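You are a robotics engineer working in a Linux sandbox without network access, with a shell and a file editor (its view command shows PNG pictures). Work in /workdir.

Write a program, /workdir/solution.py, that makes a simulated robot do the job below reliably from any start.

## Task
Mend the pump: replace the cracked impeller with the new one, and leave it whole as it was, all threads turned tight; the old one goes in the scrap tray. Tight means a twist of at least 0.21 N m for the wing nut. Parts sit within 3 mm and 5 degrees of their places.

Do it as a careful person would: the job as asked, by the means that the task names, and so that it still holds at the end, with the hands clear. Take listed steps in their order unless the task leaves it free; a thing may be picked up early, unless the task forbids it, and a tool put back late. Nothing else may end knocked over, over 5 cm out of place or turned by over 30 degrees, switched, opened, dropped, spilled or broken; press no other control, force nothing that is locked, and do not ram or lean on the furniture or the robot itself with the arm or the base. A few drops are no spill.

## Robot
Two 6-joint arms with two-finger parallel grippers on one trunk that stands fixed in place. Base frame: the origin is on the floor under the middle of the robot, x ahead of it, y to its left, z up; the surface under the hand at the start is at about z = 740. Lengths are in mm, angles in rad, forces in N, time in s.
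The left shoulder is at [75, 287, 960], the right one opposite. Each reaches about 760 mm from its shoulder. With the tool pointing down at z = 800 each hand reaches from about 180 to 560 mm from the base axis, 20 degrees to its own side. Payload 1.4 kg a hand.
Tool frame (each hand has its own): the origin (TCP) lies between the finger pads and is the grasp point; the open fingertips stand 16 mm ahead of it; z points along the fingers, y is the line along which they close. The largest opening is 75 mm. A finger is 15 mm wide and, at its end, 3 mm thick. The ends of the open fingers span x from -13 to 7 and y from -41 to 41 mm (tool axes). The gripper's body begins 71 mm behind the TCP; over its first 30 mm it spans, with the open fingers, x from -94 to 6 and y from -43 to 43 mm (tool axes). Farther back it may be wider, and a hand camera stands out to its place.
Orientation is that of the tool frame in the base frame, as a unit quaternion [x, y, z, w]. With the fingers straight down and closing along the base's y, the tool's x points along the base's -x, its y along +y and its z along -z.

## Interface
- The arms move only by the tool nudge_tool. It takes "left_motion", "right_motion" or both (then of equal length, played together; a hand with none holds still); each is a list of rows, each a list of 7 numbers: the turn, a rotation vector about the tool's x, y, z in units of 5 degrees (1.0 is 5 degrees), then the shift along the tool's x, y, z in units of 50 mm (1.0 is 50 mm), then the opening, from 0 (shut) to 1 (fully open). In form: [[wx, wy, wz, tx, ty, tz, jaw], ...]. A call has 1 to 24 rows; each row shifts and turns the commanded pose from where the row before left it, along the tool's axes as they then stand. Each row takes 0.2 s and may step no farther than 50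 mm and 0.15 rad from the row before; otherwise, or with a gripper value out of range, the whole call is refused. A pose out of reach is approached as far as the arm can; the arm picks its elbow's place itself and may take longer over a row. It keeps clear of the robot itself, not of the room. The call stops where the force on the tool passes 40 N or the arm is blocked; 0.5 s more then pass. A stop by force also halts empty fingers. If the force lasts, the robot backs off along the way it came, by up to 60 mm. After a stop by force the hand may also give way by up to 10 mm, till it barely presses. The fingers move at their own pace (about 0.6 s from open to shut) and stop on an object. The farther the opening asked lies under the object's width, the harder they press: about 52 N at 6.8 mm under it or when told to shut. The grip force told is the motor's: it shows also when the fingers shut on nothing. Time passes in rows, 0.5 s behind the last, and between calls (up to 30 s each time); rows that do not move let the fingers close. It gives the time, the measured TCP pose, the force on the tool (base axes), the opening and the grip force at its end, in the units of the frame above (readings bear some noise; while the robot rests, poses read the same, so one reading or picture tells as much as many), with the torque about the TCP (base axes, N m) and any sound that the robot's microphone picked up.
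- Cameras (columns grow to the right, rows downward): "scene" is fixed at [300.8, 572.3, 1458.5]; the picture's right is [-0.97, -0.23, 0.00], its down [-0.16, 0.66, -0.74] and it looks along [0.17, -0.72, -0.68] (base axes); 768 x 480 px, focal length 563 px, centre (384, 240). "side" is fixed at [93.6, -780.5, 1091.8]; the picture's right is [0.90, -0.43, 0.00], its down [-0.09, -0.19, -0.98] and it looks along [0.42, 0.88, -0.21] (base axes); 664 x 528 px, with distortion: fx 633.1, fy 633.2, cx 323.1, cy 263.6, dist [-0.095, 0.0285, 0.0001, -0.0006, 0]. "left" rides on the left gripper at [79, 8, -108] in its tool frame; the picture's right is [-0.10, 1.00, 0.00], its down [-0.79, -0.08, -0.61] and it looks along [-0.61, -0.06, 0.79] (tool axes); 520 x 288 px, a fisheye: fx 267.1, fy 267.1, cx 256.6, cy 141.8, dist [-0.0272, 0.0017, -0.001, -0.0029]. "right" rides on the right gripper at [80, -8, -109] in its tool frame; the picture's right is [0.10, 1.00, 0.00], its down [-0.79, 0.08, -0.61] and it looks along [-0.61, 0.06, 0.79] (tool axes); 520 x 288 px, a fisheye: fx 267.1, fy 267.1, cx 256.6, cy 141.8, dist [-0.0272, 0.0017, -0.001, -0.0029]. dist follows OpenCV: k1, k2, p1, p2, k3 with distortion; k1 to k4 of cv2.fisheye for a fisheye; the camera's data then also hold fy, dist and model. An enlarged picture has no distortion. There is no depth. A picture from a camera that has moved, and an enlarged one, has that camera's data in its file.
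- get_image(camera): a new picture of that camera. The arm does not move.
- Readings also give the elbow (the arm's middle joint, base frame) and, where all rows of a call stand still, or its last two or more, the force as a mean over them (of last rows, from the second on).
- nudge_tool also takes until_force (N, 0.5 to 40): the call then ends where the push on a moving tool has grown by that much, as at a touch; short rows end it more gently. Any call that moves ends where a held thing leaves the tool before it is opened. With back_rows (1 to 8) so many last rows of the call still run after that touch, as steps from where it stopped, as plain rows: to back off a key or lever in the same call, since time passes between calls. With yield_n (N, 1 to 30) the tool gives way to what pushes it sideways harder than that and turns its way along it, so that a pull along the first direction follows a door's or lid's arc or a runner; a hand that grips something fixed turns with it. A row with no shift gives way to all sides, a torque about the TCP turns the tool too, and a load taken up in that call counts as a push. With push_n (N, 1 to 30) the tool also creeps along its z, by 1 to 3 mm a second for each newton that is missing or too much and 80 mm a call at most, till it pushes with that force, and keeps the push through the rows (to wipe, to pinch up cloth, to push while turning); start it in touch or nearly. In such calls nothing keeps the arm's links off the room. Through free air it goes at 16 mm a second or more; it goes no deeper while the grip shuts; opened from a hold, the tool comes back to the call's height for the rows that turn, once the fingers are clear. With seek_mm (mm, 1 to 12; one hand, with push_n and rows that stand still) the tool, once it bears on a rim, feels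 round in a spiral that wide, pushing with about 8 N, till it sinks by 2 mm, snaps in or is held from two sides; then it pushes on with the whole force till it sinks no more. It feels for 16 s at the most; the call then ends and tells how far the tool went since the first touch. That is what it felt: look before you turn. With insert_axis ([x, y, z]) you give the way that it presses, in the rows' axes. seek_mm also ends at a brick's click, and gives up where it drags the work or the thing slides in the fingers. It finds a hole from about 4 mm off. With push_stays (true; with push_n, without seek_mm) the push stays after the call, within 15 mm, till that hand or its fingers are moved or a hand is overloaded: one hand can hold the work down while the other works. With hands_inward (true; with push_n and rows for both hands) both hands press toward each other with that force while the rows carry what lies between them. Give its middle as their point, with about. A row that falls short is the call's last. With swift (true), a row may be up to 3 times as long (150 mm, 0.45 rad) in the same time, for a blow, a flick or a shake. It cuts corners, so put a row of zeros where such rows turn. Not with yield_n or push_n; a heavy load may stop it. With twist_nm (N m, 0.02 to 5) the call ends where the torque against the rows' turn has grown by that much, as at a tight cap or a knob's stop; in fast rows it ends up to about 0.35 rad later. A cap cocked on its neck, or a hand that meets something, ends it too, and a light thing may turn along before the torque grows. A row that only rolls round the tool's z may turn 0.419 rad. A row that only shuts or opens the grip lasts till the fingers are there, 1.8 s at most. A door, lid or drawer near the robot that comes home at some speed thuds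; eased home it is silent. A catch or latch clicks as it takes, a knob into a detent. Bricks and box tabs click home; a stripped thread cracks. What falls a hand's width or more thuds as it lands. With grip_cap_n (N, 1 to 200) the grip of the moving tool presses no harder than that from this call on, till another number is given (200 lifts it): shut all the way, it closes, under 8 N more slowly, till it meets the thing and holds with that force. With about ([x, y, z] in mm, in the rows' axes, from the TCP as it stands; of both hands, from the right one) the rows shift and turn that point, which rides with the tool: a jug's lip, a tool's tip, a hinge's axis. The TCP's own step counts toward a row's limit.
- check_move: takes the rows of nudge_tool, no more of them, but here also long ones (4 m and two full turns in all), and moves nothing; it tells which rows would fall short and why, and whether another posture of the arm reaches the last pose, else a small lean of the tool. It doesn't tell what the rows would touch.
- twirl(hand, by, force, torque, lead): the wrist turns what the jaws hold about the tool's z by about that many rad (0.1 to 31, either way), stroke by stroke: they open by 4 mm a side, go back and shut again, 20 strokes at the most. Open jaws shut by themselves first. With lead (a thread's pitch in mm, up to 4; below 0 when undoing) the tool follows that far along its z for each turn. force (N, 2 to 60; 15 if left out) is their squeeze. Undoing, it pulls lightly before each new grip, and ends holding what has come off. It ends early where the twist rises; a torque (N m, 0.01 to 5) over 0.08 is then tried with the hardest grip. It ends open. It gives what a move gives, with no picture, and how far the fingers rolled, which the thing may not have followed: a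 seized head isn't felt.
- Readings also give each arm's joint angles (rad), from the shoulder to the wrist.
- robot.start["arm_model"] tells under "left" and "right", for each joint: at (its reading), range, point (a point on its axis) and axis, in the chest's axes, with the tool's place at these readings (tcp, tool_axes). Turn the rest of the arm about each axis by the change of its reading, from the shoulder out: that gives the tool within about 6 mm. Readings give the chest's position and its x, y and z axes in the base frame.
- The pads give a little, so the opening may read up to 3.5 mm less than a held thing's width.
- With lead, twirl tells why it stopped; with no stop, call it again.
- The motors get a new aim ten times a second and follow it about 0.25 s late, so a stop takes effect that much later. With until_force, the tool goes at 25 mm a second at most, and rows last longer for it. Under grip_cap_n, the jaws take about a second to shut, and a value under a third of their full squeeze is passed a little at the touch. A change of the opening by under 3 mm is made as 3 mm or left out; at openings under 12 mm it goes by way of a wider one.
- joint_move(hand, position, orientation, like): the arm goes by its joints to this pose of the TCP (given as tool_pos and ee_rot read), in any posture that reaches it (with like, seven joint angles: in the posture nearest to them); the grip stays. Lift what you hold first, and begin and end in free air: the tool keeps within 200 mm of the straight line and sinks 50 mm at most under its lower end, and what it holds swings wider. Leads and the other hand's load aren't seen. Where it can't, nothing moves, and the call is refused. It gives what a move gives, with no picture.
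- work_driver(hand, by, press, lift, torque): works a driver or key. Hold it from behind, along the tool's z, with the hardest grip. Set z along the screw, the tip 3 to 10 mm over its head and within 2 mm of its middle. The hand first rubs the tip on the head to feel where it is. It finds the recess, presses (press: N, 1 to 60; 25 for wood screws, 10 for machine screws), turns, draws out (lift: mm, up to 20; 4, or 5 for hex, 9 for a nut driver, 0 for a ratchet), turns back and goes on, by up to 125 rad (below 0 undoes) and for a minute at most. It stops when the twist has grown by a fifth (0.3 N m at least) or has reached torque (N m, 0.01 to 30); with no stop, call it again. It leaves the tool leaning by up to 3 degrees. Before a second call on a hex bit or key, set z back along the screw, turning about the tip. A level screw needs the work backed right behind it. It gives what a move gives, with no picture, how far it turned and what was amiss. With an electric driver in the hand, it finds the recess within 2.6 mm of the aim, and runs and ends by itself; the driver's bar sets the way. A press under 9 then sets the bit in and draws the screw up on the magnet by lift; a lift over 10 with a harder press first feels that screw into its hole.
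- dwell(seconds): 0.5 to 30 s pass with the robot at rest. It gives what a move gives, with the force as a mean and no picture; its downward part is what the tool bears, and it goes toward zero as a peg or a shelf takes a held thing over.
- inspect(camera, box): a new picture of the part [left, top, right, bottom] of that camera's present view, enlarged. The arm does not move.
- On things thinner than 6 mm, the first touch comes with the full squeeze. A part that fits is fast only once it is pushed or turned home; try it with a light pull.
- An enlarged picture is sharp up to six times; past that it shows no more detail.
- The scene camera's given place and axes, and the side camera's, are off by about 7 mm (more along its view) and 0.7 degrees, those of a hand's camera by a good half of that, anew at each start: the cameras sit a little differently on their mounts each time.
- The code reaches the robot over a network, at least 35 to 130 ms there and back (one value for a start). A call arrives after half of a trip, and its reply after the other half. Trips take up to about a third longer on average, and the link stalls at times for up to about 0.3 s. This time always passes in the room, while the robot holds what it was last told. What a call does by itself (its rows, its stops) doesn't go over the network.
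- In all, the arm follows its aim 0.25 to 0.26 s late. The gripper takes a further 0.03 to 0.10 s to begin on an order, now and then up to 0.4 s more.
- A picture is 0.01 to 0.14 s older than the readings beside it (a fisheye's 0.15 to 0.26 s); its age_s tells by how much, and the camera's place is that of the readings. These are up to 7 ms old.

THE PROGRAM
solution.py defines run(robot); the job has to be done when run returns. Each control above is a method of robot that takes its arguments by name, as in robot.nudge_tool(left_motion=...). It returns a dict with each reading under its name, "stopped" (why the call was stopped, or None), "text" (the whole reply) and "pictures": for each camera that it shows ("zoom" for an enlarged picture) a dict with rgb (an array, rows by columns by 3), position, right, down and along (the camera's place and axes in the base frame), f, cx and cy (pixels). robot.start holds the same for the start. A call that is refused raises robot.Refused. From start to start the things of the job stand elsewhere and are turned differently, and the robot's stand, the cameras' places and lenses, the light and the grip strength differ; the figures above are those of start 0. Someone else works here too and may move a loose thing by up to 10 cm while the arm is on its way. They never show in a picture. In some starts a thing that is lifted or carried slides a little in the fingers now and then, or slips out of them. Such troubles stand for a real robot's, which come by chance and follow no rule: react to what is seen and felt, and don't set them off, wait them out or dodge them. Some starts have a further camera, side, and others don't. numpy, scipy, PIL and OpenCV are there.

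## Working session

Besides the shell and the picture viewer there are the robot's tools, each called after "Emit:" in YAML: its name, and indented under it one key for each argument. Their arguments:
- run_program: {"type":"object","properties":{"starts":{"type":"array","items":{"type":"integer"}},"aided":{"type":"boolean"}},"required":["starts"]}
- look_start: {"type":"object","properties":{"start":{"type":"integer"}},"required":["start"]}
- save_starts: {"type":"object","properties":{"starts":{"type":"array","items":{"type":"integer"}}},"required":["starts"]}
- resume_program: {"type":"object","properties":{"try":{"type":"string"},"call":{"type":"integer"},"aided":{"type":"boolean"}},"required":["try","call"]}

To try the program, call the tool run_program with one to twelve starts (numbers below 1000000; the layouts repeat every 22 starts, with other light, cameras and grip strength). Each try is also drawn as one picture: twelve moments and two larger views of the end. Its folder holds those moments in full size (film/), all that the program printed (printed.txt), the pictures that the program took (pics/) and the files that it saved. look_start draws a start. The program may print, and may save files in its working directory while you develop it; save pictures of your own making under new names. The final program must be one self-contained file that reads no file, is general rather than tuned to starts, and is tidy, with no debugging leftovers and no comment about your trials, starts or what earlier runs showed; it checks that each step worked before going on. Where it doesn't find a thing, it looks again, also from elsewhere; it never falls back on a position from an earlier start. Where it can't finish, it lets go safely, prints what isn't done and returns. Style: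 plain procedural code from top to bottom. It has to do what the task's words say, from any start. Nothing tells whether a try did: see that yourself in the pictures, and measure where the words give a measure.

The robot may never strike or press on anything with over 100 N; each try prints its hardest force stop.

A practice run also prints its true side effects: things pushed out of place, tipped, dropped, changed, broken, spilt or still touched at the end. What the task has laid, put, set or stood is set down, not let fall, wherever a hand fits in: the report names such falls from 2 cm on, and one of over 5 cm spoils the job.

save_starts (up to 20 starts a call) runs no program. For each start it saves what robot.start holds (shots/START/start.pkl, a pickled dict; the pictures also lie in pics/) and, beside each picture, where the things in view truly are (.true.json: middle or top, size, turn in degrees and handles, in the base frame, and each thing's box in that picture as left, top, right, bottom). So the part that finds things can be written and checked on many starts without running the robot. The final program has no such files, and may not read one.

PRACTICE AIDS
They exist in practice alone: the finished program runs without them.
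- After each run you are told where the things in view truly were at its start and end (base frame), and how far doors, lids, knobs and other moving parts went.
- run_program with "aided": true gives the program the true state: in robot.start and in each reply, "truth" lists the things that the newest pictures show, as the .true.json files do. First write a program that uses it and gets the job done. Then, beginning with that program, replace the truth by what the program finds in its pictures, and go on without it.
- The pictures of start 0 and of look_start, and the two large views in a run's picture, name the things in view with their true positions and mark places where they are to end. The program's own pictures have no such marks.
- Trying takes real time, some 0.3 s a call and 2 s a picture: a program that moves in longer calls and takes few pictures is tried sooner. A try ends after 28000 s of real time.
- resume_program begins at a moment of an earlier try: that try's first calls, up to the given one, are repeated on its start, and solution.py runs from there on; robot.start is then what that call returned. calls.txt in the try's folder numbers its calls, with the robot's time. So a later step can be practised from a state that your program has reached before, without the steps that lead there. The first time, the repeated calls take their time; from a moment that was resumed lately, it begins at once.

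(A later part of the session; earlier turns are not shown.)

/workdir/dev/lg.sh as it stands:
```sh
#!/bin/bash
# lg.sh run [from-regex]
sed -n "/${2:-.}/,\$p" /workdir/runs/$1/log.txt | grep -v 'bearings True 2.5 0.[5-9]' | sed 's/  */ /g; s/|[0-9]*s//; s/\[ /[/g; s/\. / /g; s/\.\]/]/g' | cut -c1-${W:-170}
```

Emit:
run_program:
  starts: [0,1,3,5,9,14,15,21]
  aided: true

```text
start 0: the program ran to its end; ended at 1052 s after 654 calls; force stops 0; side effects: none; picture: runs/054_start0/film.png
truly, at the start (base frame, mm): new impeller middle [436.0, 197.0, 774.0], turned -101.0 degrees; pump cover middle [455.0, -50.0, 843.0], turned -90.0 degrees; wing nut middle [455.0, 8.0, 846.0], turned -90.0 degrees; wing nut middle [455.0, -108.0, 846.0], turned -90.0 degrees; scrap tray top [525.0, -280.0, 756.0], turned -90.0 degrees; pump body middle [455.0, -50.0, 801.0], turned -90.0 degrees; pump work board middle [455.0, -50.0, 750.0], turned -90.0 degrees; scrap tray middle [525.0, -280.0, 764.0], turned -90.0 degrees
truly, at the end (base frame, mm): new impeller middle [436.0, 197.0, 774.0], turned -101.0 degrees; pump cover middle [367.0, -243.0, 763.0], turned -172.0 degrees; wing nut middle [351.0, 10.0, 762.0], turned -47.0 degrees; wing nut middle [365.0, -157.0, 762.0], turned -54.0 degrees; cracked impeller middle [455.0, -50.0, 824.0], turned -90.0 degrees; scrap tray top [525.0, -280.0, 756.0], turned -90.0 degrees; scrap tray middle [525.0, -280.0, 764.0], turned -90.0 degrees; pump body middle [455.0, -50.0, 801.0], turned -90.0 degrees; pump work board middle [455.0, -50.0, 750.0], turned -90.0 degrees; lamp work board middle [450.0, -50.0, 516.0], turned -90.0 degrees
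Mishap: staged slip.
Mishap: staged slip.
Mishap: staged slip.
Mishap: staged slip.

start 1: the program ran to its end; ended at 908 s after 563 calls; force stops 0; side effects: none; picture: runs/054_start1/film.png
truly, at the start (base frame, mm): new impeller middle [388.0, 210.0, 774.0], turned -165.0 degrees; pump cover middle [405.0, 50.0, 843.0], turned -90.0 degrees; wing nut middle [405.0, 108.0, 846.0], turned -90.0 degrees; wing nut middle [405.0, -8.0, 846.0], turned -90.0 degrees; scrap tray top [475.0, -180.0, 756.0], turned -90.0 degrees; pump body middle [405.0, 50.0, 801.0], turned -90.0 degrees; pump work board middle [405.0, 50.0, 750.0], turned -90.0 degrees; scrap tray middle [475.0, -180.0, 764.0], turned -90.0 degrees
truly, at the end (base frame, mm): new impeller middle [388.0, 211.0, 774.0], turned -165.0 degrees; pump cover middle [401.0, 166.0, 767.0], turned 31.0 degrees; wing nut middle [317.0, 169.0, 762.0], turned 65.0 degrees; wing nut middle [331.0, -115.0, 762.0], turned -58.0 degrees; cracked impeller middle [405.0, 50.0, 824.0], turned -90.0 degrees; scrap tray top [475.0, -180.0, 756.0], turned -90.0 degrees; pump body middle [405.0, 50.0, 801.0], turned -90.0 degrees; pump work board middle [405.0, 50.0, 750.0], turned -90.0 degrees; scrap tray middle [475.0, -180.0, 764.0], turned -90.0 degrees
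Mishap: staged slip.
Mishap: staged slip.
Mishap: the cover is out of reach.
Mishap: the cover is out of reach.
Mishap: the cover is out of reach.
Mishap: the cover is out of reach.
Mishap: the cover is out of reach.

start 3: the program ran to its end; ended at 810 s after 477 calls; force stops 0; side effects: none; picture: runs/054_start3/film.png
truly, at the start (base frame, mm): new impeller middle [359.0, 81.0, 774.0], turned 114.0 degrees; pump cover middle [405.0, -100.0, 843.0], turned -90.0 degrees; wing nut middle [405.0, -42.0, 846.0], turned -90.0 degrees; wing nut middle [405.0, -158.0, 846.0], turned -90.0 degrees; scrap tray top [475.0, -330.0, 756.0], turned -90.0 degrees; pump body middle [405.0, -100.0, 801.0], turned -90.0 degrees; scrap tray middle [475.0, -330.0, 764.0], turned -90.0 degrees; pump work board middle [405.0, -100.0, 750.0], turned -90.0 degrees; pump leaflet middle [692.0, -191.0, 873.0], turned -87.0 degrees
truly, at the end (base frame, mm): new impeller middle [359.0, 81.0, 774.0], turned 114.0 degrees; pump cover middle [341.0, -103.0, 789.0], turned 81.0 degrees; wing nut middle [301.0, -41.0, 762.0], turned -45.0 degrees; wing nut middle [332.0, -248.0, 762.0], turned -80.0 degrees; cracked impeller middle [405.0, -100.0, 824.0], turned -90.0 degrees; scrap tray top [475.0, -330.0, 756.0], turned -90.0 degrees; pump body middle [405.0, -100.0, 801.0], turned -90.0 degrees; pump work board middle [405.0, -100.0, 750.0], turned -90.0 degrees; scrap tray middle [475.0, -330.0, 764.0], turned -90.0 degrees
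Mishap: staged slip.
Mishap: the cover is out of reach.
Mishap: the cover is out of reach.
Mishap: the cover is out of reach.
Mishap: the cover is out of reach.
Mishap: the cover is out of reach.

start 5: the program ran to its end; ended at 1138 s after 743 calls; force stops 0; side effects: none; picture: runs/054_start5/film.png
truly, at the start (base frame, mm): new impeller middle [385.0, 151.0, 774.0], turned 132.0 degrees; pump cover middle [405.0, -50.0, 843.0], turned -90.0 degrees; wing nut middle [405.0, 8.0, 846.0], turned -90.0 degrees; wing nut middle [405.0, -108.0, 846.0], turned -90.0 degrees; scrap tray top [475.0, -280.0, 756.0], turned -90.0 degrees; pump body middle [405.0, -50.0, 801.0], turned -90.0 degrees; pump work board middle [405.0, -50.0, 750.0], turned -90.0 degrees; scrap tray middle [475.0, -280.0, 764.0], turned -90.0 degrees
truly, at the end (base frame, mm): new impeller middle [374.0, 210.0, 774.0], turned 124.0 degrees; pump cover middle [329.0, -332.0, 763.0], turned 144.0 degrees; wing nut middle [250.0, -109.0, 758.0], turned 91.0 degrees; wing nut middle [333.0, -168.0, 762.0], turned 116.0 degrees; cracked impeller middle [405.0, -50.0, 824.0], turned -90.0 degrees; scrap tray top [475.0, -280.0, 756.0], turned -90.0 degrees; scrap tray middle [475.0, -280.0, 764.0], turned -90.0 degrees; pump body middle [405.0, -50.0, 801.0], turned -90.0 degrees; pump work board middle [405.0, -50.0, 750.0], turned -90.0 degrees; lamp work board middle [400.0, -50.0, 516.0], turned -90.0 degrees
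Mishap: staged slip.
Mishap: staged slip.
Mishap: the cover slipped out of the fingers.
Mishap: staged slip.
Mishap: the cover slipped out of the fingers.
Mishap: the cover slipped out of the fingers.
Mishap: staged slip.

start 9: the program ran to its end; ended at 803 s after 537 calls; force stops 0; side effects: none; picture: runs/054_start9/film.png
truly, at the start (base frame, mm): new impeller middle [482.0, 141.0, 774.0], turned -107.0 degrees; pump cover middle [455.0, 0.0, 843.0], turned -90.0 degrees; wing nut middle [455.0, 58.0, 846.0], turned -90.0 degrees; wing nut middle [455.0, -58.0, 846.0], turned -90.0 degrees; scrap tray top [525.0, -230.0, 756.0], turned -90.0 degrees; pump body middle [455.0, 0.0, 801.0], turned -90.0 degrees; pump work board middle [455.0, 0.0, 750.0], turned -90.0 degrees; scrap tray middle [525.0, -230.0, 764.0], turned -90.0 degrees
truly, at the end (base frame, mm): new impeller middle [482.0, 141.0, 774.0], turned -108.0 degrees; pump cover middle [428.0, 267.0, 763.0], turned -5.0 degrees; wing nut middle [379.0, 118.0, 762.0], turned -119.0 degrees; wing nut middle [369.0, -123.0, 762.0], turned -75.0 degrees; cracked impeller middle [455.0, 0.0, 824.0], turned -90.0 degrees; scrap tray top [525.0, -230.0, 756.0], turned -90.0 degrees; pump body middle [455.0, 0.0, 801.0], turned -90.0 degrees; pump work board middle [455.0, 0.0, 750.0], turned -90.0 degrees; scrap tray middle [525.0, -230.0, 764.0], turned -90.0 degrees
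Mishap: staged slip.
Mishap: staged slip.
Mishap: staged slip.
Mishap: staged slip.

start 14: the program ran to its end; ended at 1269 s after 791 calls; force stops 0; side effects: none; picture: runs/054_start14/film.png
truly, at the start (base frame, mm): new impeller middle [491.0, 291.0, 774.0], turned -116.0 degrees; pump cover middle [505.0, 100.0, 843.0], turned -90.0 degrees; wing nut middle [505.0, 158.0, 846.0], turned -90.0 degrees; wing nut middle [505.0, 42.0, 846.0], turned -90.0 degrees; scrap tray top [575.0, -130.0, 756.0], turned -90.0 degrees; pump body middle [505.0, 100.0, 801.0], turned -90.0 degrees; pump work board middle [505.0, 100.0, 750.0], turned -90.0 degrees; scrap tray middle [575.0, -130.0, 764.0], turned -90.0 degrees
truly, at the end (base frame, mm): new impeller middle [492.0, 291.0, 774.0], turned -116.0 degrees; pump cover middle [431.0, -79.0, 763.0], turned 29.0 degrees; wing nut middle [404.0, 173.0, 762.0], turned 65.0 degrees; wing nut middle [358.0, 137.0, 758.0], turned -17.0 degrees; cracked impeller middle [506.0, 100.0, 824.0], turned -90.0 degrees; scrap tray top [575.0, -130.0, 756.0], turned -90.0 degrees; scrap tray middle [575.0, -130.0, 764.0], turned -90.0 degrees; pump body middle [506.0, 100.0, 801.0], turned -90.0 degrees; pump work board middle [506.0, 100.0, 750.0], turned -90.0 degrees; lamp work board middle [500.0, 100.0, 516.0], turned -90.0 degrees; pump leaflet middle [839.0, 18.0, 873.0], turned -82.0 degrees
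Mishap: staged slip.
Mishap: staged slip.
Mishap: staged slip.
Mishap: staged slip.
Mishap: the cover slipped out of the fingers.
Mishap: the fingers did not close on the cover.

start 15: the program ran to its end; ended at 1084 s after 656 calls; force stops 0; side effects: none; picture: runs/054_start15/film.png
truly, at the start (base frame, mm): new impeller middle [419.0, 34.0, 774.0], turned 81.0 degrees; pump cover middle [455.0, -100.0, 843.0], turned -90.0 degrees; wing nut middle [455.0, -42.0, 846.0], turned -90.0 degrees; wing nut middle [455.0, -158.0, 846.0], turned -90.0 degrees; scrap tray top [525.0, -330.0, 756.0], turned -90.0 degrees; pump body middle [455.0, -100.0, 801.0], turned -90.0 degrees; pump work board middle [455.0, -100.0, 750.0], turned -90.0 degrees; scrap tray middle [525.0, -330.0, 764.0], turned -90.0 degrees
truly, at the end (base frame, mm): new impeller middle [419.0, 34.0, 774.0], turned 81.0 degrees; pump cover middle [380.0, -397.0, 763.0], turned 160.0 degrees; wing nut middle [322.0, -49.0, 762.0], turned -25.0 degrees; wing nut middle [353.0, -209.0, 762.0], turned -74.0 degrees; cracked impeller middle [455.0, -100.0, 824.0], turned -90.0 degrees; scrap tray top [525.0, -330.0, 756.0], turned -90.0 degrees; scrap tray middle [525.0, -330.0, 764.0], turned -90.0 degrees; pump body middle [455.0, -100.0, 801.0], turned -90.0 degrees; pump work board middle [455.0, -100.0, 750.0], turned -90.0 degrees; lamp work board middle [450.0, -100.0, 516.0], turned -90.0 degrees
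Mishap: staged slip.
Mishap: staged slip.
Mishap: staged slip.
Mishap: staged slip.

start 21: the program ran to its end; ended at 1232 s after 720 calls; force stops 0; side effects: none; picture: runs/054_start21/film.png
truly, at the start (base frame, mm): new impeller middle [398.0, 93.0, 774.0], turned -139.0 degrees; pump cover middle [455.0, -100.0, 843.0], turned -90.0 degrees; wing nut middle [455.0, -42.0, 846.0], turned -90.0 degrees; wing nut middle [455.0, -158.0, 846.0], turned -90.0 degrees; scrap tray top [525.0, -330.0, 756.0], turned -90.0 degrees; pump body middle [455.0, -100.0, 801.0], turned -90.0 degrees; pump work board middle [455.0, -100.0, 750.0], turned -90.0 degrees; scrap tray middle [525.0, -330.0, 764.0], turned -90.0 degrees
truly, at the end (base frame, mm): new impeller middle [398.0, 93.0, 774.0], turned -139.0 degrees; pump cover middle [366.0, -276.0, 763.0], turned 178.0 degrees; wing nut middle [337.0, -57.0, 762.0], turned -57.0 degrees; wing nut middle [367.0, -205.0, 762.0], turned 101.0 degrees; cracked impeller middle [455.0, -100.0, 824.0], turned -90.0 degrees; scrap tray top [525.0, -330.0, 756.0], turned -90.0 degrees; scrap tray middle [525.0, -330.0, 764.0], turned -90.0 degrees; pump body middle [455.0, -100.0, 801.0], turned -90.0 degrees; pump work board middle [455.0, -100.0, 750.0], turned -90.0 degrees; pump leaflet middle [775.0, -91.0, 873.0], turned -102.0 degrees
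Mishap: staged slip.
Mishap: the cover slipped out of the fingers.
Mishap: staged slip.
Mishap: staged slip.
Mishap: staged slip.
```

```bash
cd /workdir; for s in 0 1 3 5 9 14 15 21; do echo "--- $s"; W=200 dev/lg.sh 054_start$s '== trial' | grep -E '== (trial|comb|rim|rescue|handed|recovered|staging)|!!|pinch' | sed -E "s/array//g; s/\('true', \(\(/T(/; s/, \[[0-9., ]*\]\)\)//; s/ F \[.*gap/ gap/" | grep -v -E 'pinch cover.*gap (29|30|31)' | cut -c1-150; done
```

```text
--- 0
#336 == trial left [80.9 140.7 890 ] yaw -79.7 tilt 0.0
#344 == comb cover [91.6 137.7 775.2] yaw -76.2 tilt 0.8 T([91., 136., 763]), -166.0, 180
#344 == rim left [24 -6.1 -7.8] yaw -90.0 tilt 20.0 [80 159.4 783.3] yaw 13.8 tilt 19.7
#354 pinch cover [78.8 158.9 784 ] yaw 14.3 tilt 20.4 gap 28.1 51.7
#377 == handed over right [-25.5 -109.1 957.7] yaw -90.1 tilt 4.1
#388 == recovered [-90.7 -195.6 751.9] yaw -82.4 tilt 0.2 T([-88., -193., 763]), -172.0, 0
#414 pinch cover [14.5 72.8 1000.7] yaw 101.8 tilt 89.8 gap 28.1 52.1
#421 == trial left [-103.5 119.9 840 ] yaw 147.5 tilt 0.0
#432 == comb cover [-102.2 124.5 775.2] yaw -18.5 tilt 1.1 T([-102., 123., 764]), 70.0, 178
#432 == rim left [-24 6.1 -7.8] yaw 90.0 tilt 20.0 [-77.3 122.7 782.7] yaw -108.6 tilt 20.8
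#442 pinch cover [-77.9 121.9 782.9] yaw -109.5 tilt 21.6 gap 28.1 51.8
#465 == handed over right [-26.3 -109.3 958.9] yaw 89.9 tilt 3.9
#476 == recovered [-91.1 -195.7 751.8] yaw 97.6 tilt 0.2 T([-89., -194., 763]), -172.0, 0
#502 pinch cover [14.6 72.2 1004 ] yaw 95.6 tilt 89.8 gap 28.1 51.9
#509 == trial left [55.5 142.1 890 ] yaw 6.3 tilt 0.0
#517 == comb cover [53.5 136.7 775.1] yaw -171.7 tilt 0.4 T([55., 134., 763]), 98.0, 180
#517 == rim left [-24 -6.1 -7.8] yaw -90.0 tilt 20.0 [28.9 139.3 783 ] yaw -81.7 tilt 19.6
#527 pinch cover [29.3 138.2 782.6] yaw -81.7 tilt 19.8 gap 28.1 51.8
#551 == handed over right [-26.4 -108 959.7] yaw -90.5 tilt 4.3
#562 == recovered [-90.1 -195.3 751.5] yaw -82.8 tilt 0.2 T([-88., -193., 763]), -173.0, 0
#588 pinch cover [12.8 71.3 1002.3] yaw 85.8 tilt 89.6 gap 28.1 52.0
#595 == trial left [-80.6 -48.1 840 ] yaw -139.1 tilt 0.0
#608 == comb cover [-83 -51.1 775.2] yaw 40.2 tilt 0.8 T([-81., -51., 763]), 130.0, 180
#608 == rim left [24 6.1 -7.8] yaw 90.0 tilt 20.0 [-105.2 -61.9 783.3] yaw -49.7 tilt 19.6
#620 pinch cover [-105 -60.8 781.6] yaw -49.8 tilt 19.9 gap 28.1 51.5
#643 == handed over right [-25.8 -107.6 958.1] yaw 89.8 tilt 4.5
#654 == recovered [-90.5 -195 751.7] yaw 97.5 tilt 0.1 T([-88., -193., 763]), -172.0, 0
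--- 1
#333 == trial right [-57.6 -121.9 890 ] yaw 38.2 tilt 0.0
#341 == comb cover [-55.9 -120 775.2] yaw 37.7 tilt 0.7 T([-55., -120., 763]), -53.0, 180
#341 == rim left [24 6.1 -7.8] yaw 90.0 tilt 20.0 [-78.6 -129.8 783.2] yaw -52.3 tilt 19.4
#353 pinch cover [-77.5 -131 782.6] yaw -53.2 tilt 20.4 gap 27.9 56.3
#376 == handed over right [29.3 -221.7 959.6] yaw 90.7 tilt 4.6
#387 == recovered [-76.6 -330.8 753.3] yaw 95.5 tilt 0.4 T([-76., -328., 763]), 5.0, 0
#413 pinch cover [67.7 -38.6 1006.9] yaw 174.4 tilt 88.7 gap 27.9 55.5
#420 == trial left [-10 127.9 840 ] yaw 124.6 tilt 0.0
#431 == comb cover [-3.4 114.5 778 ] yaw -60.6 tilt 18.3 T([-4., 116., 767]), 31.0, 162
#431 == rim None None None
#463 == comb cover [-3.4 114.4 778 ] yaw -60.2 tilt 18.6 T([-4., 116., 767]), 31.0, 162
#463 == rim None None None
#497 == comb cover [-8.8 116.9 785 ] yaw 118.5 tilt 18.8 T([-4., 116., 767]), 31.0, 162
#497 == rim None None None
#529 == comb cover [-4 114.7 778 ] yaw -58.5 tilt 18.5 T([-4., 116., 767]), 31.0, 162
#529 == rim None None None
#563 == comb cover [-3.5 114.7 778 ] yaw 119.1 tilt 18.8 T([-4., 116., 767]), 31.0, 162
#563 == rim None None None
#563 !! attempt too many mishaps with the cover
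--- 3
#331 == trial left [-79.6 19.4 890 ] yaw 168.0 tilt 0.0
#341 == comb cover [-75.7 -0.3 790.2] yaw -10.5 tilt 84.5 T([-64., -3., 789]), 81.0, 95
#341 == rescue cover None None None
#375 == comb cover [-75.7 -0.4 790.2] yaw -9.9 tilt 84.7 T([-64., -3., 789]), 81.0, 95
#375 == rescue cover None None None
#409 == comb cover [-75.8 -0.4 790.2] yaw -9.9 tilt 84.7 T([-64., -3., 789]), 81.0, 95
#409 == rescue cover None None None
#443 == comb cover [-76.1 -0.8 790.1] yaw 171.2 tilt 85.2 T([-64., -3., 789]), 81.0, 95
#443 == rescue cover None None None
#477 == comb cover [-76.1 -0.3 790.2] yaw -9.7 tilt 84.8 T([-64., -3., 789]), 81.0, 95
#477 == rescue cover None None None
#477 !! attempt too many mishaps with the cover
--- 5
#358 == trial left [-99.5 90.2 840 ] yaw 57.4 tilt 0.0
#369 == comb cover [-99.5 87 775.9] yaw -124.1 tilt 4.0 T([-98., 86., 763]), 146.0, 180
#369 == rim left [24 -6.1 -7.8] yaw -90.0 tilt 20.0 [-91.3 109.7 785.4] yaw -34.2 tilt 19.5
#379 pinch cover [-93.5 112.7 783.1] yaw -34.4 tilt 20.2 gap 28.1 49.6
#380 !! play the cover slipped out of the fingers
#416 == comb cover [-91.2 93.5 775.6] yaw -118.2 tilt 2.6 T([-90., 93., 763]), 151.0, 180
#416 == rim left [24 -6.1 -7.8] yaw -90.0 tilt 20.0 [-85.4 117.2 784.4] yaw -28.2 tilt 20.2
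#426 pinch cover [-87 118.5 785.2] yaw -28.0 tilt 20.6 gap 27.7 50.2
#449 == handed over right [24.7 -103.6 961.4] yaw -86.9 tilt 3.8
#460 == recovered [-76.8 -314.3 753.9] yaw -103.5 tilt 0.5 T([-74., -311., 763]), 167.0, 0
#486 pinch cover [54.6 78.6 1008.6] yaw 140.5 tilt 89.2 gap 28.1 49.8
#493 == trial left [-96.3 15 890 ] yaw 153.5 tilt 0.0
#503 == comb cover [-81.6 6.9 775.2] yaw 158.9 tilt 0.7 T([-81., 7., 763]), 69.0, 180
#503 == rim right [-24 6.1 -7.8] yaw 90.0 tilt 20.0 [-106.2 9.9 782.9] yaw 68.9 tilt 19.3
#517 pinch cover [-106.8 9.1 782.5] yaw 69.3 tilt 19.8 gap 28.1 50.5
#518 !! play the cover slipped out of the fingers
#556 == comb cover [-83.3 17.1 775.1] yaw 136.3 tilt 0.6 T([-82., 17., 763]), 46.0, 180
#556 == rim left [-24.6 2.4 -7.8] yaw -110.0 tilt 20.0 [-102.7 32.3 783.2] yaw -113.7 tilt 19.8
#568 pinch cover [-102.7 33.3 783 ] yaw -113.4 tilt 19.5 gap 27.7 50.1
#569 !! play the cover slipped out of the fingers
#605 == comb cover [-120.1 37.3 775.2] yaw -44.2 tilt 0.7 T([-119., 38., 763]), 46.0, 180
#605 == rim left [24 6.1 -7.8] yaw 90.0 tilt 20.0 [-133.1 58.5 782.7] yaw -134.2 tilt 20.1
#618 pinch cover [-131.4 60.2 785 ] yaw -133.4 tilt 19.7 gap 27.7 49.8
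#643 == handed over right [24 -104.6 959.6] yaw 93.0 tilt 4.5
#654 == recovered [-76.4 -314.7 753.4] yaw 77.3 tilt 0.5 T([-74., -312., 763]), 168.0, 0
#680 pinch cover [52.8 82.9 1008.3] yaw -149.8 tilt 88.8 gap 27.7 50.3
#687 == trial left [48.2 133.1 890 ] yaw 126.5 tilt 0.0
#695 == comb cover [51.5 130.8 775.2] yaw -54.6 tilt 0.8 T([51., 129., 763]), -144.0, 180
#695 == rim left [24.6 2.4 -7.8] yaw -70.0 tilt 20.0 [39.2 152.2 783.3] yaw 15.4 tilt 20.1
#706 pinch cover [36.7 152.4 783.6] yaw 15.4 tilt 19.9 gap 27.7 50.2
#732 == handed over right [24.4 -104.1 962.4] yaw -116.7 tilt 4.1
#743 == recovered [-77.2 -284.6 752.8] yaw -126.7 tilt 0.7 T([-76., -282., 763]), 144.0, 0
--- 9
#356 == trial right [43.6 -149.9 810 ] yaw 179.9 tilt 0.0
#367 == comb cover [42.1 -144.8 776.9] yaw -1.0 tilt 9.8 T([42., -145., 765]), 90.0, 171
#367 == rim right [24 -9.1 -6.2] yaw -90.0 tilt 32.0 [18.1 -152.2 785 ] yaw 88.8 tilt 22.3
#377 pinch cover [22.1 -150.5 788.8] yaw 89.8 tilt 23.9 gap 26.0 51.9
#400 == handed over left [-23.4 166.7 961.6] yaw -90.7 tilt 3.9
#411 == recovered [-29.3 269.9 753.7] yaw -94.7 tilt 0.3 T([-28., 267., 763]), -5.0, 0
#422 !! play the cover slipped out of the fingers
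#422 == staging trouble the cover slipped out of the fingers
#430 == comb cover [-24.8 267.6 752.1] yaw -95.3 tilt 0.0 T([-25., 266., 763]), -5.0, 0
#430 == recovered [-24.8 267.6 752.1] yaw -95.3 tilt 0.0 T([-25., 266., 763]), -5.0, 0
#456 pinch cover [12.3 -15.6 1006.9] yaw -149.5 tilt 89.4 gap 27.9 52.0
#463 == trial right [-59.3 -127.9 810 ] yaw -26.8 tilt 0.0
#474 == comb cover [-60.5 -126.8 775.5] yaw 158.1 tilt 2.4 T([-60., -126., 764]), 67.0, 177
#474 == rim right [-24 6.1 -7.8] yaw 90.0 tilt 20.0 [-84.7 -123.5 784.3] yaw 68.0 tilt 19.4
#484 pinch cover [-84.1 -124.3 784.3] yaw 67.0 tilt 19.5 gap 28.1 51.9
#507 == handed over left [-23.4 167.7 960.4] yaw 89.0 tilt 3.8
#518 == recovered [-30.9 270 754.1] yaw 85.3 tilt 0.3 T([-30., 267., 763]), -5.0, 0
#529 !! play the cover slipped out of the fingers
#529 == staging trouble the cover slipped out of the fingers
#537 == comb cover [-27.5 268.6 752.1] yaw -94.4 tilt 0.0 T([-27., 267., 763]), -5.0, 0
#537 == recovered [-27.5 268.6 752.1] yaw -94.4 tilt 0.0 T([-27., 267., 763]), -5.0, 0
--- 14
#357 == trial right [-71 -93.5 890 ] yaw 98.9 tilt 0.0
#365 == comb cover [-60 -106.5 778.4] yaw -90.1 tilt 34.2 T([-61., -99., 769]), -1.0, 147
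#365 == rim right [24 -6.1 -7.8] yaw -90.0 tilt 20.0 [-61.2 -90.1 798.5] yaw -8.7 tilt 30.5
#375 pinch cover [-63.4 -90.3 799.9] yaw -8.7 tilt 30.3 gap 27.7 52.1
#398 == handed over left [-74.5 100 960.6] yaw -88.6 tilt 3.9
#409 == recovered [-74.9 300.1 752.8] yaw -78.0 tilt 0.3 T([-75., 295., 763]), 12.0, 0
#435 pinch cover [-32.5 -77.2 1005.1] yaw -104.5 tilt 89.9 gap 27.7 52.1
#442 == trial right [-71.2 -153.5 810 ] yaw -83.1 tilt 0.0
#457 == comb cover [-71.1 -152 775.4] yaw -83.3 tilt 2.0 T([-71., -151., 763]), 7.0, 180
#457 == rim left [24 -6.1 -7.8] yaw -90.0 tilt 20.0 [-80 -128.6 782.5] yaw 6.7 tilt 19.5
#469 pinch cover [-81.2 -129.1 782.8] yaw 7.1 tilt 20.0 gap 28.1 51.7
#492 == handed over right [-64.3 -239.3 959.7] yaw -88.6 tilt 4.2
#503 == recovered [-74.6 -180.8 752.3] yaw -60.6 tilt 0.1 T([-73., -178., 763]), 29.0, 0
#530 pinch cover [-29.1 -56.2 1005.7] yaw 105.1 tilt 89.9 gap 27.7 51.7
#537 == trial left [-82.6 -34.1 840 ] yaw -171.4 tilt 0.0
#548 == comb cover [-84.7 -33.3 783.6] yaw -166.3 tilt 49.8 T([-77., -27., 776]), -76.0, 130
#548 == rim left [24 -6.1 -7.8] yaw -90.0 tilt 20.0 [-73.4 -33.2 807 ] yaw -97.1 tilt 43.0
#558 pinch cover [-74.3 -36.7 809.2] yaw -96.5 tilt 43.6 gap 25.7 51.6
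#582 == handed over right [-64.7 -240.4 959.7] yaw -88.3 tilt 3.6
#593 == recovered [-74.3 -179.9 752.9] yaw -60.6 tilt 0.2 T([-72., -177., 763]), 29.0, 0
#619 pinch cover [-28.2 -56 1005.1] yaw 89.2 tilt 89.5 gap 27.7 51.4
#626 == trial left [-31.1 79.2 890 ] yaw -128.8 tilt 0.0
#634 == comb cover [-38.4 76.1 801 ] yaw 37.6 tilt 49.0 T([-31., 73., 794]), -52.0, 132
#634 == rim left [-23.6 -5.5 -8.7] yaw 110.0 tilt 8.0 [-30.3 93.1 818.5] yaw -49.6 tilt 54.7
#648 pinch cover [-29.8 93.4 823.5] yaw -50.9 tilt 55.3 gap 25.0 51.8
#649 !! play the cover slipped out of the fingers
#689 == comb cover [-45 80.5 797.9] yaw -162.0 tilt 39.6 T([-40., 74., 787]), -71.0, 142
#689 == rim left [-24.6 -2.4 -7.8] yaw 110.0 tilt 20.0 [-70.7 77.2 799.9] yaw 96.5 tilt 23.8
#704 !! pinch the fingers did not close on the cover
#739 == comb cover [-45.5 77.1 793.1] yaw -163.2 tilt 36.9 T([-42., 72., 786]), -75.0, 140
#739 == rim left [-24 -2.9 -8.7] yaw -90.0 tilt 8.0 [-70.8 72.8 792.8] yaw -63.9 tilt 44.3
#753 pinch cover [-65.8 74.1 799.8] yaw -63.9 tilt 49.0 gap 25.4 52.3
#780 == handed over right [-65.2 -239.5 963.5] yaw -88.3 tilt 4.0
#791 == recovered [-77.6 -181.5 753 ] yaw -60.9 tilt 0.1 T([-75., -179., 763]), 29.0, 0
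--- 15
#322 == trial left [-72.8 89 890 ] yaw -159.5 tilt 0.0
#332 == comb cover [-84.9 79 778.4] yaw -3.7 tilt 23.8 T([-79., 79., 768]), 86.0, 154
#332 == rim left [-24 6.1 -7.8] yaw 90.0 tilt 20.0 [-65.7 83.2 795.4] yaw -94.8 tilt 28.9
#345 pinch cover [-65.1 83.2 795.4] yaw -95.4 tilt 31.4 gap 28.1 55.6
#368 == handed over right [-18.2 -77.9 958 ] yaw 89.1 tilt 3.7
#379 == recovered [-77 -299.7 753.9] yaw 72.0 tilt 0.5 T([-76., -297., 763]), 162.0, 0
#406 pinch cover [25.8 101.8 1008.6] yaw 96.3 tilt 89.6 gap 27.9 54.9
#413 == trial left [48.5 128.8 840 ] yaw 3.3 tilt 0.0
#424 == comb cover [47.3 130.6 775.1] yaw 1.7 tilt 0.3 T([46., 129., 763]), 92.0, 180
#424 == rim left [24 6.1 -7.8] yaw 90.0 tilt 20.0 [23.1 136 783 ] yaw -88.3 tilt 20.1
#436 pinch cover [22 136 783.1] yaw -88.6 tilt 19.4 gap 28.1 54.5
#459 == handed over right [-17.7 -77.7 959.9] yaw 88.7 tilt 3.9
#472 == recovered [-74 -315.2 754.4] yaw 73.7 tilt 0.1 T([-73., -313., 763]), 164.0, 0
#498 pinch cover [23.1 103.2 1006.4] yaw -108.0 tilt 88.0 gap 28.1 55.3
#505 == trial left [-98.6 91.9 810 ] yaw 113.2 tilt 0.0
#518 == comb cover [-99.8 84.4 775 ] yaw 99.5 tilt 0.2 T([-99., 84., 763]), -170.0, 180
#518 == rim left [24 6.1 -7.8] yaw 90.0 tilt 20.0 [-101.9 59.7 782.9] yaw 9.5 tilt 20.2
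#530 pinch cover [-102.6 61.2 782.5] yaw 9.3 tilt 20.7 gap 27.9 55.3
#553 == handed over right [-16.9 -78.2 962.2] yaw 88.3 tilt 3.8
#564 == recovered [-76.2 -299.3 754.7] yaw 72.0 tilt 0.5 T([-75., -296., 763]), 162.0, 0
#590 pinch cover [28.3 101.2 1005.4] yaw 97.9 tilt 89.7 gap 27.9 55.5
#597 == trial left [-100.3 88.9 810 ] yaw 87.7 tilt 0.0
#610 == comb cover [-97.7 86 775.1] yaw 87.7 tilt 0.6 T([-97., 86., 763]), 178.0, 180
#610 == rim left [-24 6.1 -7.8] yaw 90.0 tilt 20.0 [-102.8 110.3 782.9] yaw -2.3 tilt 19.5
#622 pinch cover [-101.3 111.9 787 ] yaw -2.5 tilt 20.5 gap 25.8 54.8
#645 == handed over right [-16.8 -78.5 957.9] yaw 88.7 tilt 4.1
#656 == recovered [-75.8 -299.5 754.5] yaw 69.6 tilt 0.3 T([-75., -297., 763]), 160.0, 0
--- 21
#333 == trial left [-83.7 -4.7 890 ] yaw 169.8 tilt 0.0
#347 == comb cover [-86.3 -1.6 775.2] yaw -17.6 tilt 1.1 T([-85., -2., 763]), 73.0, 180
#347 == rim right [24 -6.1 -7.8] yaw -90.0 tilt 20.0 [-111 -0 783.2] yaw 72.4 tilt 18.9
#357 pinch cover [-111.2 -1.3 781.2] yaw 73.1 tilt 19.5 gap 28.3 54.0
#358 !! play the cover slipped out of the fingers
#396 == comb cover [-121.6 14 775.9] yaw 165.9 tilt 4.1 T([-120., 13., 764]), 75.0, 177
#396 == rim left [-24 -6.1 -7.8] yaw -90.0 tilt 20.0 [-143.6 25.2 784.1] yaw -104.1 tilt 15.9
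#409 pinch cover [-143.7 24.1 785.4] yaw -104.7 tilt 17.1 gap 27.6 54.2
#432 == handed over right [-31.6 -50.6 961.3] yaw -91.3 tilt 4.2
#443 == recovered [-90.4 -180.5 753.1] yaw -91.3 tilt 0.2 T([-89., -177., 763]), 179.0, 0
#469 pinch cover [11.9 130 1007.2] yaw 87.6 tilt 89.5 gap 27.6 54.0
#476 == trial left [-70.8 144.6 840 ] yaw -48.8 tilt 0.0
#487 == comb cover [-70.8 139.2 777.6] yaw 125.8 tilt 14.6 T([-69., 140., 766]), -144.0, 166
#487 == rim left [-24 6.1 -7.8] yaw 90.0 tilt 20.0 [-90.8 152.6 787.4] yaw 37.6 tilt 32.8
#498 pinch cover [-90 150.8 787.7] yaw 38.4 tilt 33.4 gap 28.0 54.2
#521 == handed over right [-33.3 -51.1 960.6] yaw 88.8 tilt 4.1
#532 == recovered [-91.8 -180 753.4] yaw 89.1 tilt 0.3 T([-90., -177., 763]), 179.0, 0
#561 pinch cover [13.6 131.3 1006.7] yaw -73.5 tilt 90.0 gap 26.2 51.4
#568 == trial left [22.5 65.8 890 ] yaw 64.7 tilt 0.0
#580 == comb cover [-13.4 98.4 790.5] yaw 44.8 tilt 29.4 T([-7., 99., 768]), 138.0, 154
#580 == rim left [24.6 -2.4 -7.8] yaw 70.0 tilt 20.0 [-30.4 86.6 806.2] yaw -32.5 tilt 42.4
#592 pinch cover [-25.3 91.6 794.5] yaw -27.7 tilt 38.7 gap 27.6 53.9
#615 == handed over right [-32.9 -49.6 960.7] yaw 118.8 tilt 4.1
#626 == recovered [-74.9 -195.8 753.6] yaw 116.4 tilt 0.1 T([-73., -192., 763]), -154.0, 0
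#652 pinch cover [11.6 129.2 1006.1] yaw 85.5 tilt 89.5 gap 27.6 54.5
#659 == trial left [-38.2 102.6 810 ] yaw 101.8 tilt 0.0
#673 == comb cover [-39 101.4 775 ] yaw 101.5 tilt 0.1 T([-38., 100., 763]), -168.0, 180
#673 == rim left [-24 6.1 -7.8] yaw 90.0 tilt 20.0 [-49.8 123.7 782.8] yaw 11.5 tilt 19.9
#686 pinch cover [-51.6 124 783.2] yaw 11.6 tilt 20.0 gap 28.3 53.9
#709 == handed over right [-31.7 -49.4 960.9] yaw 88.4 tilt 4.0
#720 == recovered [-91.2 -180 753.6] yaw 88.8 tilt 0.3 T([-89., -176., 763]), 178.0, 0
```

```bash
cd /workdir; ls; ls src bak | head -80; wc -l src/*.py; cat build.sh
```

```text
__pycache__
bak
build.sh
dev
pics
runs
shots
solution.py
src
start0
v
bak:
solution_048.py
src_030
src_034
src_037
src_040
src_043
src_044
src_045

src:
a_geo.py
b_arm.py
c_vis.py
d_parts.py
e_look.py
f_plan.py
g_handle.py
h_find.py
i_job.py
   79 src/a_geo.py
  251 src/b_arm.py
  268 src/c_vis.py
   89 src/d_parts.py
  180 src/e_look.py
  170 src/f_plan.py
  161 src/g_handle.py
  248 src/h_find.py
  354 src/i_job.py
 1800 total
#!/bin/bash
# usage: build.sh experiment.py
cd /workdir; cat src/[a-x]_*.py dev/harness.py "$@" > solution.py; python3 -m py_compile solution.py
```

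```bash
cd /workdir; cat src/a_geo.py src/b_arm.py
```

```text
"""Replace the pump's cracked impeller.

Each hand finds its true pose by fitting a model of the pump to its camera's pictures, and finds the parts the same way.
The wing nuts and the cover are stood on the mat, the old impeller in the tray; then the pump is put together again.
Poses are 4 x 4 matrices in mm, in the pump's frame unless said otherwise; that frame's origin is on the floor under the shaft.
"""
from contextlib import suppress
from itertools import product

import cv2
import numpy as np
from scipy import ndimage
from scipy.spatial import ConvexHull
from scipy.spatial.transform import Rotation

# ---------------------------------------------------------------- frames


def turn(vector):
    return cv2.Rodrigues(np.array(vector, float))[0]


def frame(rotation=np.eye(3), place=(0, 0, 0)):
    pose = np.eye(4)
    pose[:3, :3], pose[:3, 3] = rotation, place
    return pose


def at(x=0, y=0, z=0, yaw=0):
    return frame(turn([0, 0, np.radians(yaw)]), (x, y, z))


def inv(pose):
    return frame(pose[:3, :3].T, -pose[:3, :3].T @ pose[:3, 3])


def apply(pose, points):
    return np.asarray(points) @ pose[:3, :3].T + pose[:3, 3]


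def bump(pose, step):
    """Shift a pose and turn it about its own origin, both in the outer axes."""
    return frame(turn(step[3:]) @ pose[:3, :3], pose[:3, 3] + step[:3])


def offset(goal, pose):
    """The step with which bump takes pose to goal."""
    return np.r_[goal[:3, 3] - pose[:3, 3], Rotation.from_matrix(goal[:3, :3] @ pose[:3, :3].T).as_rotvec()]


def line(start, goal, stride=30.0, swing=0.12):
    """Evenly spaced poses on the straight way, without the start."""
    step = offset(goal, start)
    count = int(np.ceil(max(np.linalg.norm(step[:3]) / stride, np.linalg.norm(step[3:]) / swing, 1e-6)))
    return [bump(start, step * (i + 1) / count) for i in range(count)]


def pointing(yaw, lean):
    """Tool axes: fingers down, leaning toward the heading yaw, closing across it (degrees)."""
    return at(yaw=yaw) @ frame(turn([0, -np.radians(lean), 0]) @ np.diag([-1.0, 1, -1]))


def yaw_of(pose):
    return np.degrees(np.arctan2(-pose[0, 1], pose[1, 1]))


def tilt_of(pose):
    return np.degrees(np.arccos(np.clip(pose[2, 2], -1, 1)))


def wrap(angle, period=360):
    return (angle + period / 2) % period - period / 2


def lever(arm):
    """Maps a step of one point of a body to the step of the point that lies arm farther on."""
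    matrix = np.eye(6)
    matrix[:3, 3:] = np.cross(np.eye(3), arm).T
    return matrix


# ---------------------------------------------------------------- arms

HANDS = ('left', 'right')
SIDE = {'left': 1, 'right': -1}
JOINTS = [0, 1, 3, 4, 5, 6]
FRICTION = np.array([4.5, 15, 7, 6, 7, 5]) / 1000  # how far each joint trails its aim, rad
STIFFNESS = np.array([80, 80, 80, 40, 12, 10]) * 1000  # N mm per rad
STRETCHED = 0.3  # the elbow's reading with the arm all but straight
ARM = {}
JOB = {}
PLACE = {}  # where each loose part is, in the pump's frame; a held one is left out


class Trouble(Exception):
    """A step did not work out."""


def forward(hand, q):
    """Tool pose as the motors read it, in the base frame, and its Jacobian."""
    arm = ARM[hand]
    rotation, shift = JOB['chest'][:3, :3], JOB['chest'][:3, 3]
    axes, points = [], []
    for axis, point, angle in zip(arm['axes'], arm['points'], q - arm['zero']):
        axes.append(rotation @ axis)
        points.append(rotation @ point + shift)
        rotation = rotation @ turn(axis * angle)
        shift = points[-1] - rotation @ point
    pose = frame(rotation, shift) @ arm['tool']
    return pose, np.r_[np.cross(axes, pose[:3, 3] - points).T, np.array(axes).T]


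def inverse(hand, goal, q):
    """Joint angles near q at which the motors read goal, or None."""
    for _ in range(25):
        pose, jacobian = forward(hand, q)
        change = np.linalg.lstsq(jacobian, offset(goal, pose), rcond=None)[0]
        q = q + change * min(1, 0.4 / max(abs(change).max(), 1e-9))
        if abs(change).max() < 1e-4:
            return q
    return None


# What parts the true tool pose from its reading: joint offsets, the stand and the tool's seat.
SPREAD = np.r_[[0.035] * 6, [12] * 3, [0.04] * 3, [2] * 3, [0.005] * 3]
LOCAL_SPREAD, LOCAL_RANGE = 0.004, 0.45
PLAY, PLAY_RANGE = 0.002, 0.25  # what holds for the newest sighting alone


def influence(pose, jacobian):
    return np.c_[jacobian, lever(pose[:3, 3] - [450, 0, 850]), np.kron(np.eye(2), pose[:3, :3])]


def error_at(hand, q):
    """Step from the read to the true tool pose, as learnt from the pictures so far."""
    arm = ARM[hand]
    if not arm['sightings']:
        return np.zeros(6)
    pose, jacobian = forward(hand, q)
    near = np.exp(-0.5 * ((arm['seen_at'] - q) ** 2).sum(1) / LOCAL_RANGE ** 2)
    fresh = np.exp(-0.5 * ((arm['seen_at'][-1] - q) ** 2).sum() / PLAY_RANGE ** 2) * (PLAY / LOCAL_SPREAD) ** 2
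    return influence(pose, jacobian) @ arm['overall'] + jacobian @ (near @ arm['local'] + fresh * arm['local'][-1])


def learn(hand, q, true_pose, noise):
    """Add a sighting of the true tool pose to the arm's error model, a Gaussian process."""
    arm = ARM[hand]
    pose, jacobian = forward(hand, q)
    axes = np.kron(np.eye(2), JOB['stand'][:3, :3])
    noise = axes @ noise @ axes.T + jacobian @ jacobian.T * PLAY ** 2
    arm['sightings'].append((q, offset(JOB['stand'] @ true_pose, pose), influence(pose, jacobian), noise))
    angles, errors, effects, noises = (np.array(column) for column in zip(*arm['sightings']))
    effect = effects.reshape(-1, len(SPREAD))
    near = np.exp(-0.5 * ((angles[:, None] - angles) ** 2).sum(2) / LOCAL_RANGE ** 2)
    local = LOCAL_SPREAD ** 2 * np.kron(near, np.ones((6, 6))) * (effect[:, :6] @ effect[:, :6].T)
    kernel = effect * SPREAD ** 2 @ effect.T + local
    for i, block in enumerate(noises):
        kernel[6 * i:6 * i + 6, 6 * i:6 * i + 6] += block
    weights = np.linalg.solve(kernel, errors.ravel())
    arm['seen_at'] = angles
    arm['overall'] = SPREAD ** 2 * (effect.T @ weights)
    arm['local'] = LOCAL_SPREAD ** 2 * np.einsum('nij,ni->nj', effects[:, :, :6], weights.reshape(-1, 6))


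def tool_pose(hand, q=None):
    """True tool pose in the pump's frame."""
    q = ARM[hand]['q'] if q is None else q
    return inv(JOB['stand']) @ bump(forward(hand, q)[0], error_at(hand, q))


def joints_for(hand, goal, q=None):
    """Joint angles that truly bring the tool to goal (pump's frame), or None."""
    q = ARM[hand]['q'] if q is None else q
    for _ in range(3):
        q = inverse(hand, bump(JOB['stand'] @ goal, -error_at(hand, q)), q)
        if q is None:
            return None
    return q


def room(hand, q):
    """How far the joints are from their ends and the elbow from being stretched, rad."""
    if q is None:
        return -1.0
    low, high = ARM[hand]['range'].T
    return min((q - low).min(), (high - q).min(), 0.6 * (q[2] - STRETCHED))


def refined(hand, q, pose):
    """Joint angles as they were read, corrected by a pose that was read more finely."""
    better = inverse(hand, pose, q)
    return q if better is None or abs(better - q).max() > 0.1 else better


def note(reply):
    """Take over the readings. Tells whether the arm was stopped or fell short."""
    for hand in HANDS:
        arm = ARM[hand]
        q = np.array(reply[hand + '_joint angles'])[JOINTS]
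        arm['q'] = refined(hand, q, frame(forward(hand, q)[0][:3, :3], reply[hand + '_tool_pos']))
        arm['gap'], arm['grip'] = reply[hand + '_finger_gap'], reply[hand + '_grip_force']
        axes = JOB['stand'][:3, :3].T
        arm['force'], arm['torque'] = axes @ reply[hand + '_contact_force'], axes @ reply[hand + '_wrist_torque']
    return reply['stopped'] or 'out of reach' in reply['text']


def camera_frame(picture):
    axes = np.array([picture['right'], picture['down'], picture['along']]).T
    return frame(Rotation.from_matrix(axes).as_matrix(), picture['position'])


def set_up(robot):
    start = robot.start
    JOB.clear()
    JOB.update(robot=robot, stand=at(430), chest=frame(np.array(start['chest axes']).T, start['chest position']))
    for hand in HANDS:
        model = start['arm_model'][hand]
        axes = np.array(model['axis'])[JOINTS]
        ARM[hand] = dict(axes=axes / np.linalg.norm(axes, axis=1)[:, None], points=np.array(model['point'])[JOINTS],
                         zero=np.array(model['at'])[JOINTS], range=np.array(model['range'])[JOINTS],
                         tool=frame(Rotation.from_matrix(np.array(model['tool_axes']).T).as_matrix(), model['tcp']),
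                         sightings=[], jaw=1.0, holds=None, load=0.0, trim=np.zeros(6), adrift=False)
    note(start)
    for hand in HANDS:
        arm = ARM[hand]
        arm['aim'] = forward(hand, arm['q'])[0]
        arm['told_mount'] = inv(arm['aim']) @ camera_frame(start['pictures'][hand])
        arm['mount'] = arm['told_mount']


def play(hand, aims, gap=None, **options):
    """Send the arm through aims (poses as the motors read them). Tells whether it was stopped."""
    arm = ARM[hand]
    if gap is not None:
        arm['jaw'] = float(np.clip(gap / 75, 0, 1))
    poses = [arm['aim']]
    for aim in aims:
        poses += line(poses[-1], aim, *((135, 0.435) if options.get('swift') else (45, 0.145)))
    for first in range(0, len(poses) - 1, 24):
        part = poses[first:first + 25]
        steps = [offset(inv(a) @ b, np.eye(4)).round(8) for a, b in zip(part, part[1:])]
        rows = [[*(np.degrees(step[3:]) / 5).tolist(), *(step[:3] / 50).tolist(), arm['jaw']] for step in steps]
        stopped = note(JOB['robot'].nudge_tool(**{hand + '_motion': rows}, **options))
        arm['aim'] = part[-1]
        if stopped:
            arm.update(aim=aim_for(hand, arm['q']), adrift=True)
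        if arm['holds'] and arm['gap'] < 2:
            raise Trouble('the %s slipped out of the fingers' % release(hand))
        if stopped:
            return True
    return False


def release(hand):
    """Note that the held part stays behind. Gives its name."""
    arm = ARM[hand]
    name = arm['holds']
    PLACE[name] = tool_pose(hand) @ arm['grasp']
    arm.update(holds=None, load=0.0)
    return name


def settle(hand):
    """After a stop the aim is known only roughly: in free air, give the arm a new one outright."""
    arm = ARM[hand]
    if arm['adrift']:
        aim, like = aim_for(hand, arm['q']), np.insert(arm['q'], 2, 0)
        with suppress(JOB['robot'].Refused):
            note(JOB['robot'].joint_move(hand=hand, position=aim[:3, 3].tolist(), like=like.tolist(),
                                         orientation=Rotation.from_matrix(aim[:3, :3]).as_quat().tolist()))
            arm.update(aim=aim, adrift=False)


def aim_for(hand, q, press=0.0, drag=0):
    """The aim that holds the joints at q while the tool bears its load and presses down by press (N)."""
    lift = ARM[hand]['load'] - press
    return bump(forward(hand, q + lift * forward(hand, q)[1][2] / STIFFNESS + drag * FRICTION)[0], ARM[hand]['trim'])


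def lead(hand, angles, press=0.0):
    """Aims that run ahead of a way through the joint angles by what friction holds back, and rest at its end."""
    aims, last, drag = [], ARM[hand]['q'], np.zeros(6)
    for q in angles:
        drag = np.clip(drag + (q - last) / (0.35 * FRICTION), -1, 1)
        aims.append(aim_for(hand, q, press, drag))
        last = q
    return aims + [aims[-1], aim_for(hand, last, press)]


def shoulder(hand):
    return apply(inv(JOB['stand']) @ JOB['chest'], ARM[hand]['points'][0])[:2]


def heading_to(hand, pose):
    """The heading from a hand's shoulder to a pose."""
    x, y = pose[:2, 3] - shoulder(hand)
    return np.degrees(np.arctan2(y, x))


def trace(hand, poses):
    """Joint angles along the poses. Where the arm is too short for one, the tool leans outward as far as it takes."""
    angles = [ARM[hand]['q']]
    for pose in poses:
        axis = at(yaw=heading_to(hand, pose))[:3, 1]
        leant = (bump(pose, np.r_[0, 0, 0, -np.radians(lean) * axis]) for lean in np.arange(0, 25, 0.7))
        ways = (joints_for(hand, goal, angles[-1]) for goal in leant)
        q = next((q for q in ways if room(hand, q) > 0.06), None)
        if q is None:
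            raise Trouble('a pose is out of the %s hand\'s reach' % hand)
        angles.append(q)
    return angles[1:]


def follow(hand, poses, gap=None, press=0.0, **options):
    """Move the tool through true poses in the pump's frame."""
    return play(hand, lead(hand, trace(hand, poses), press), gap, **options)


def move(hand, goal, gap=None, stride=25.0):
    """Go straight to a pose in free air, and learn from the miss how to trim the aims."""
    arm = ARM[hand]
    angles = trace(hand, line(tool_pose(hand), goal, stride))
    if play(hand, lead(hand, angles), gap):
        raise Trouble('something is in the %s hand\'s way' % hand)
    miss = offset(forward(hand, angles[-1])[0], forward(hand, arm['q'])[0])
    arm['trim'] = arm['trim'] + 0.5 * miss / max(np.linalg.norm(miss[:3]) / 10, 1)


def jaws(hand, gap, rows=4, **options):
    return play(hand, [ARM[hand]['aim']] * rows, gap, **options)
```

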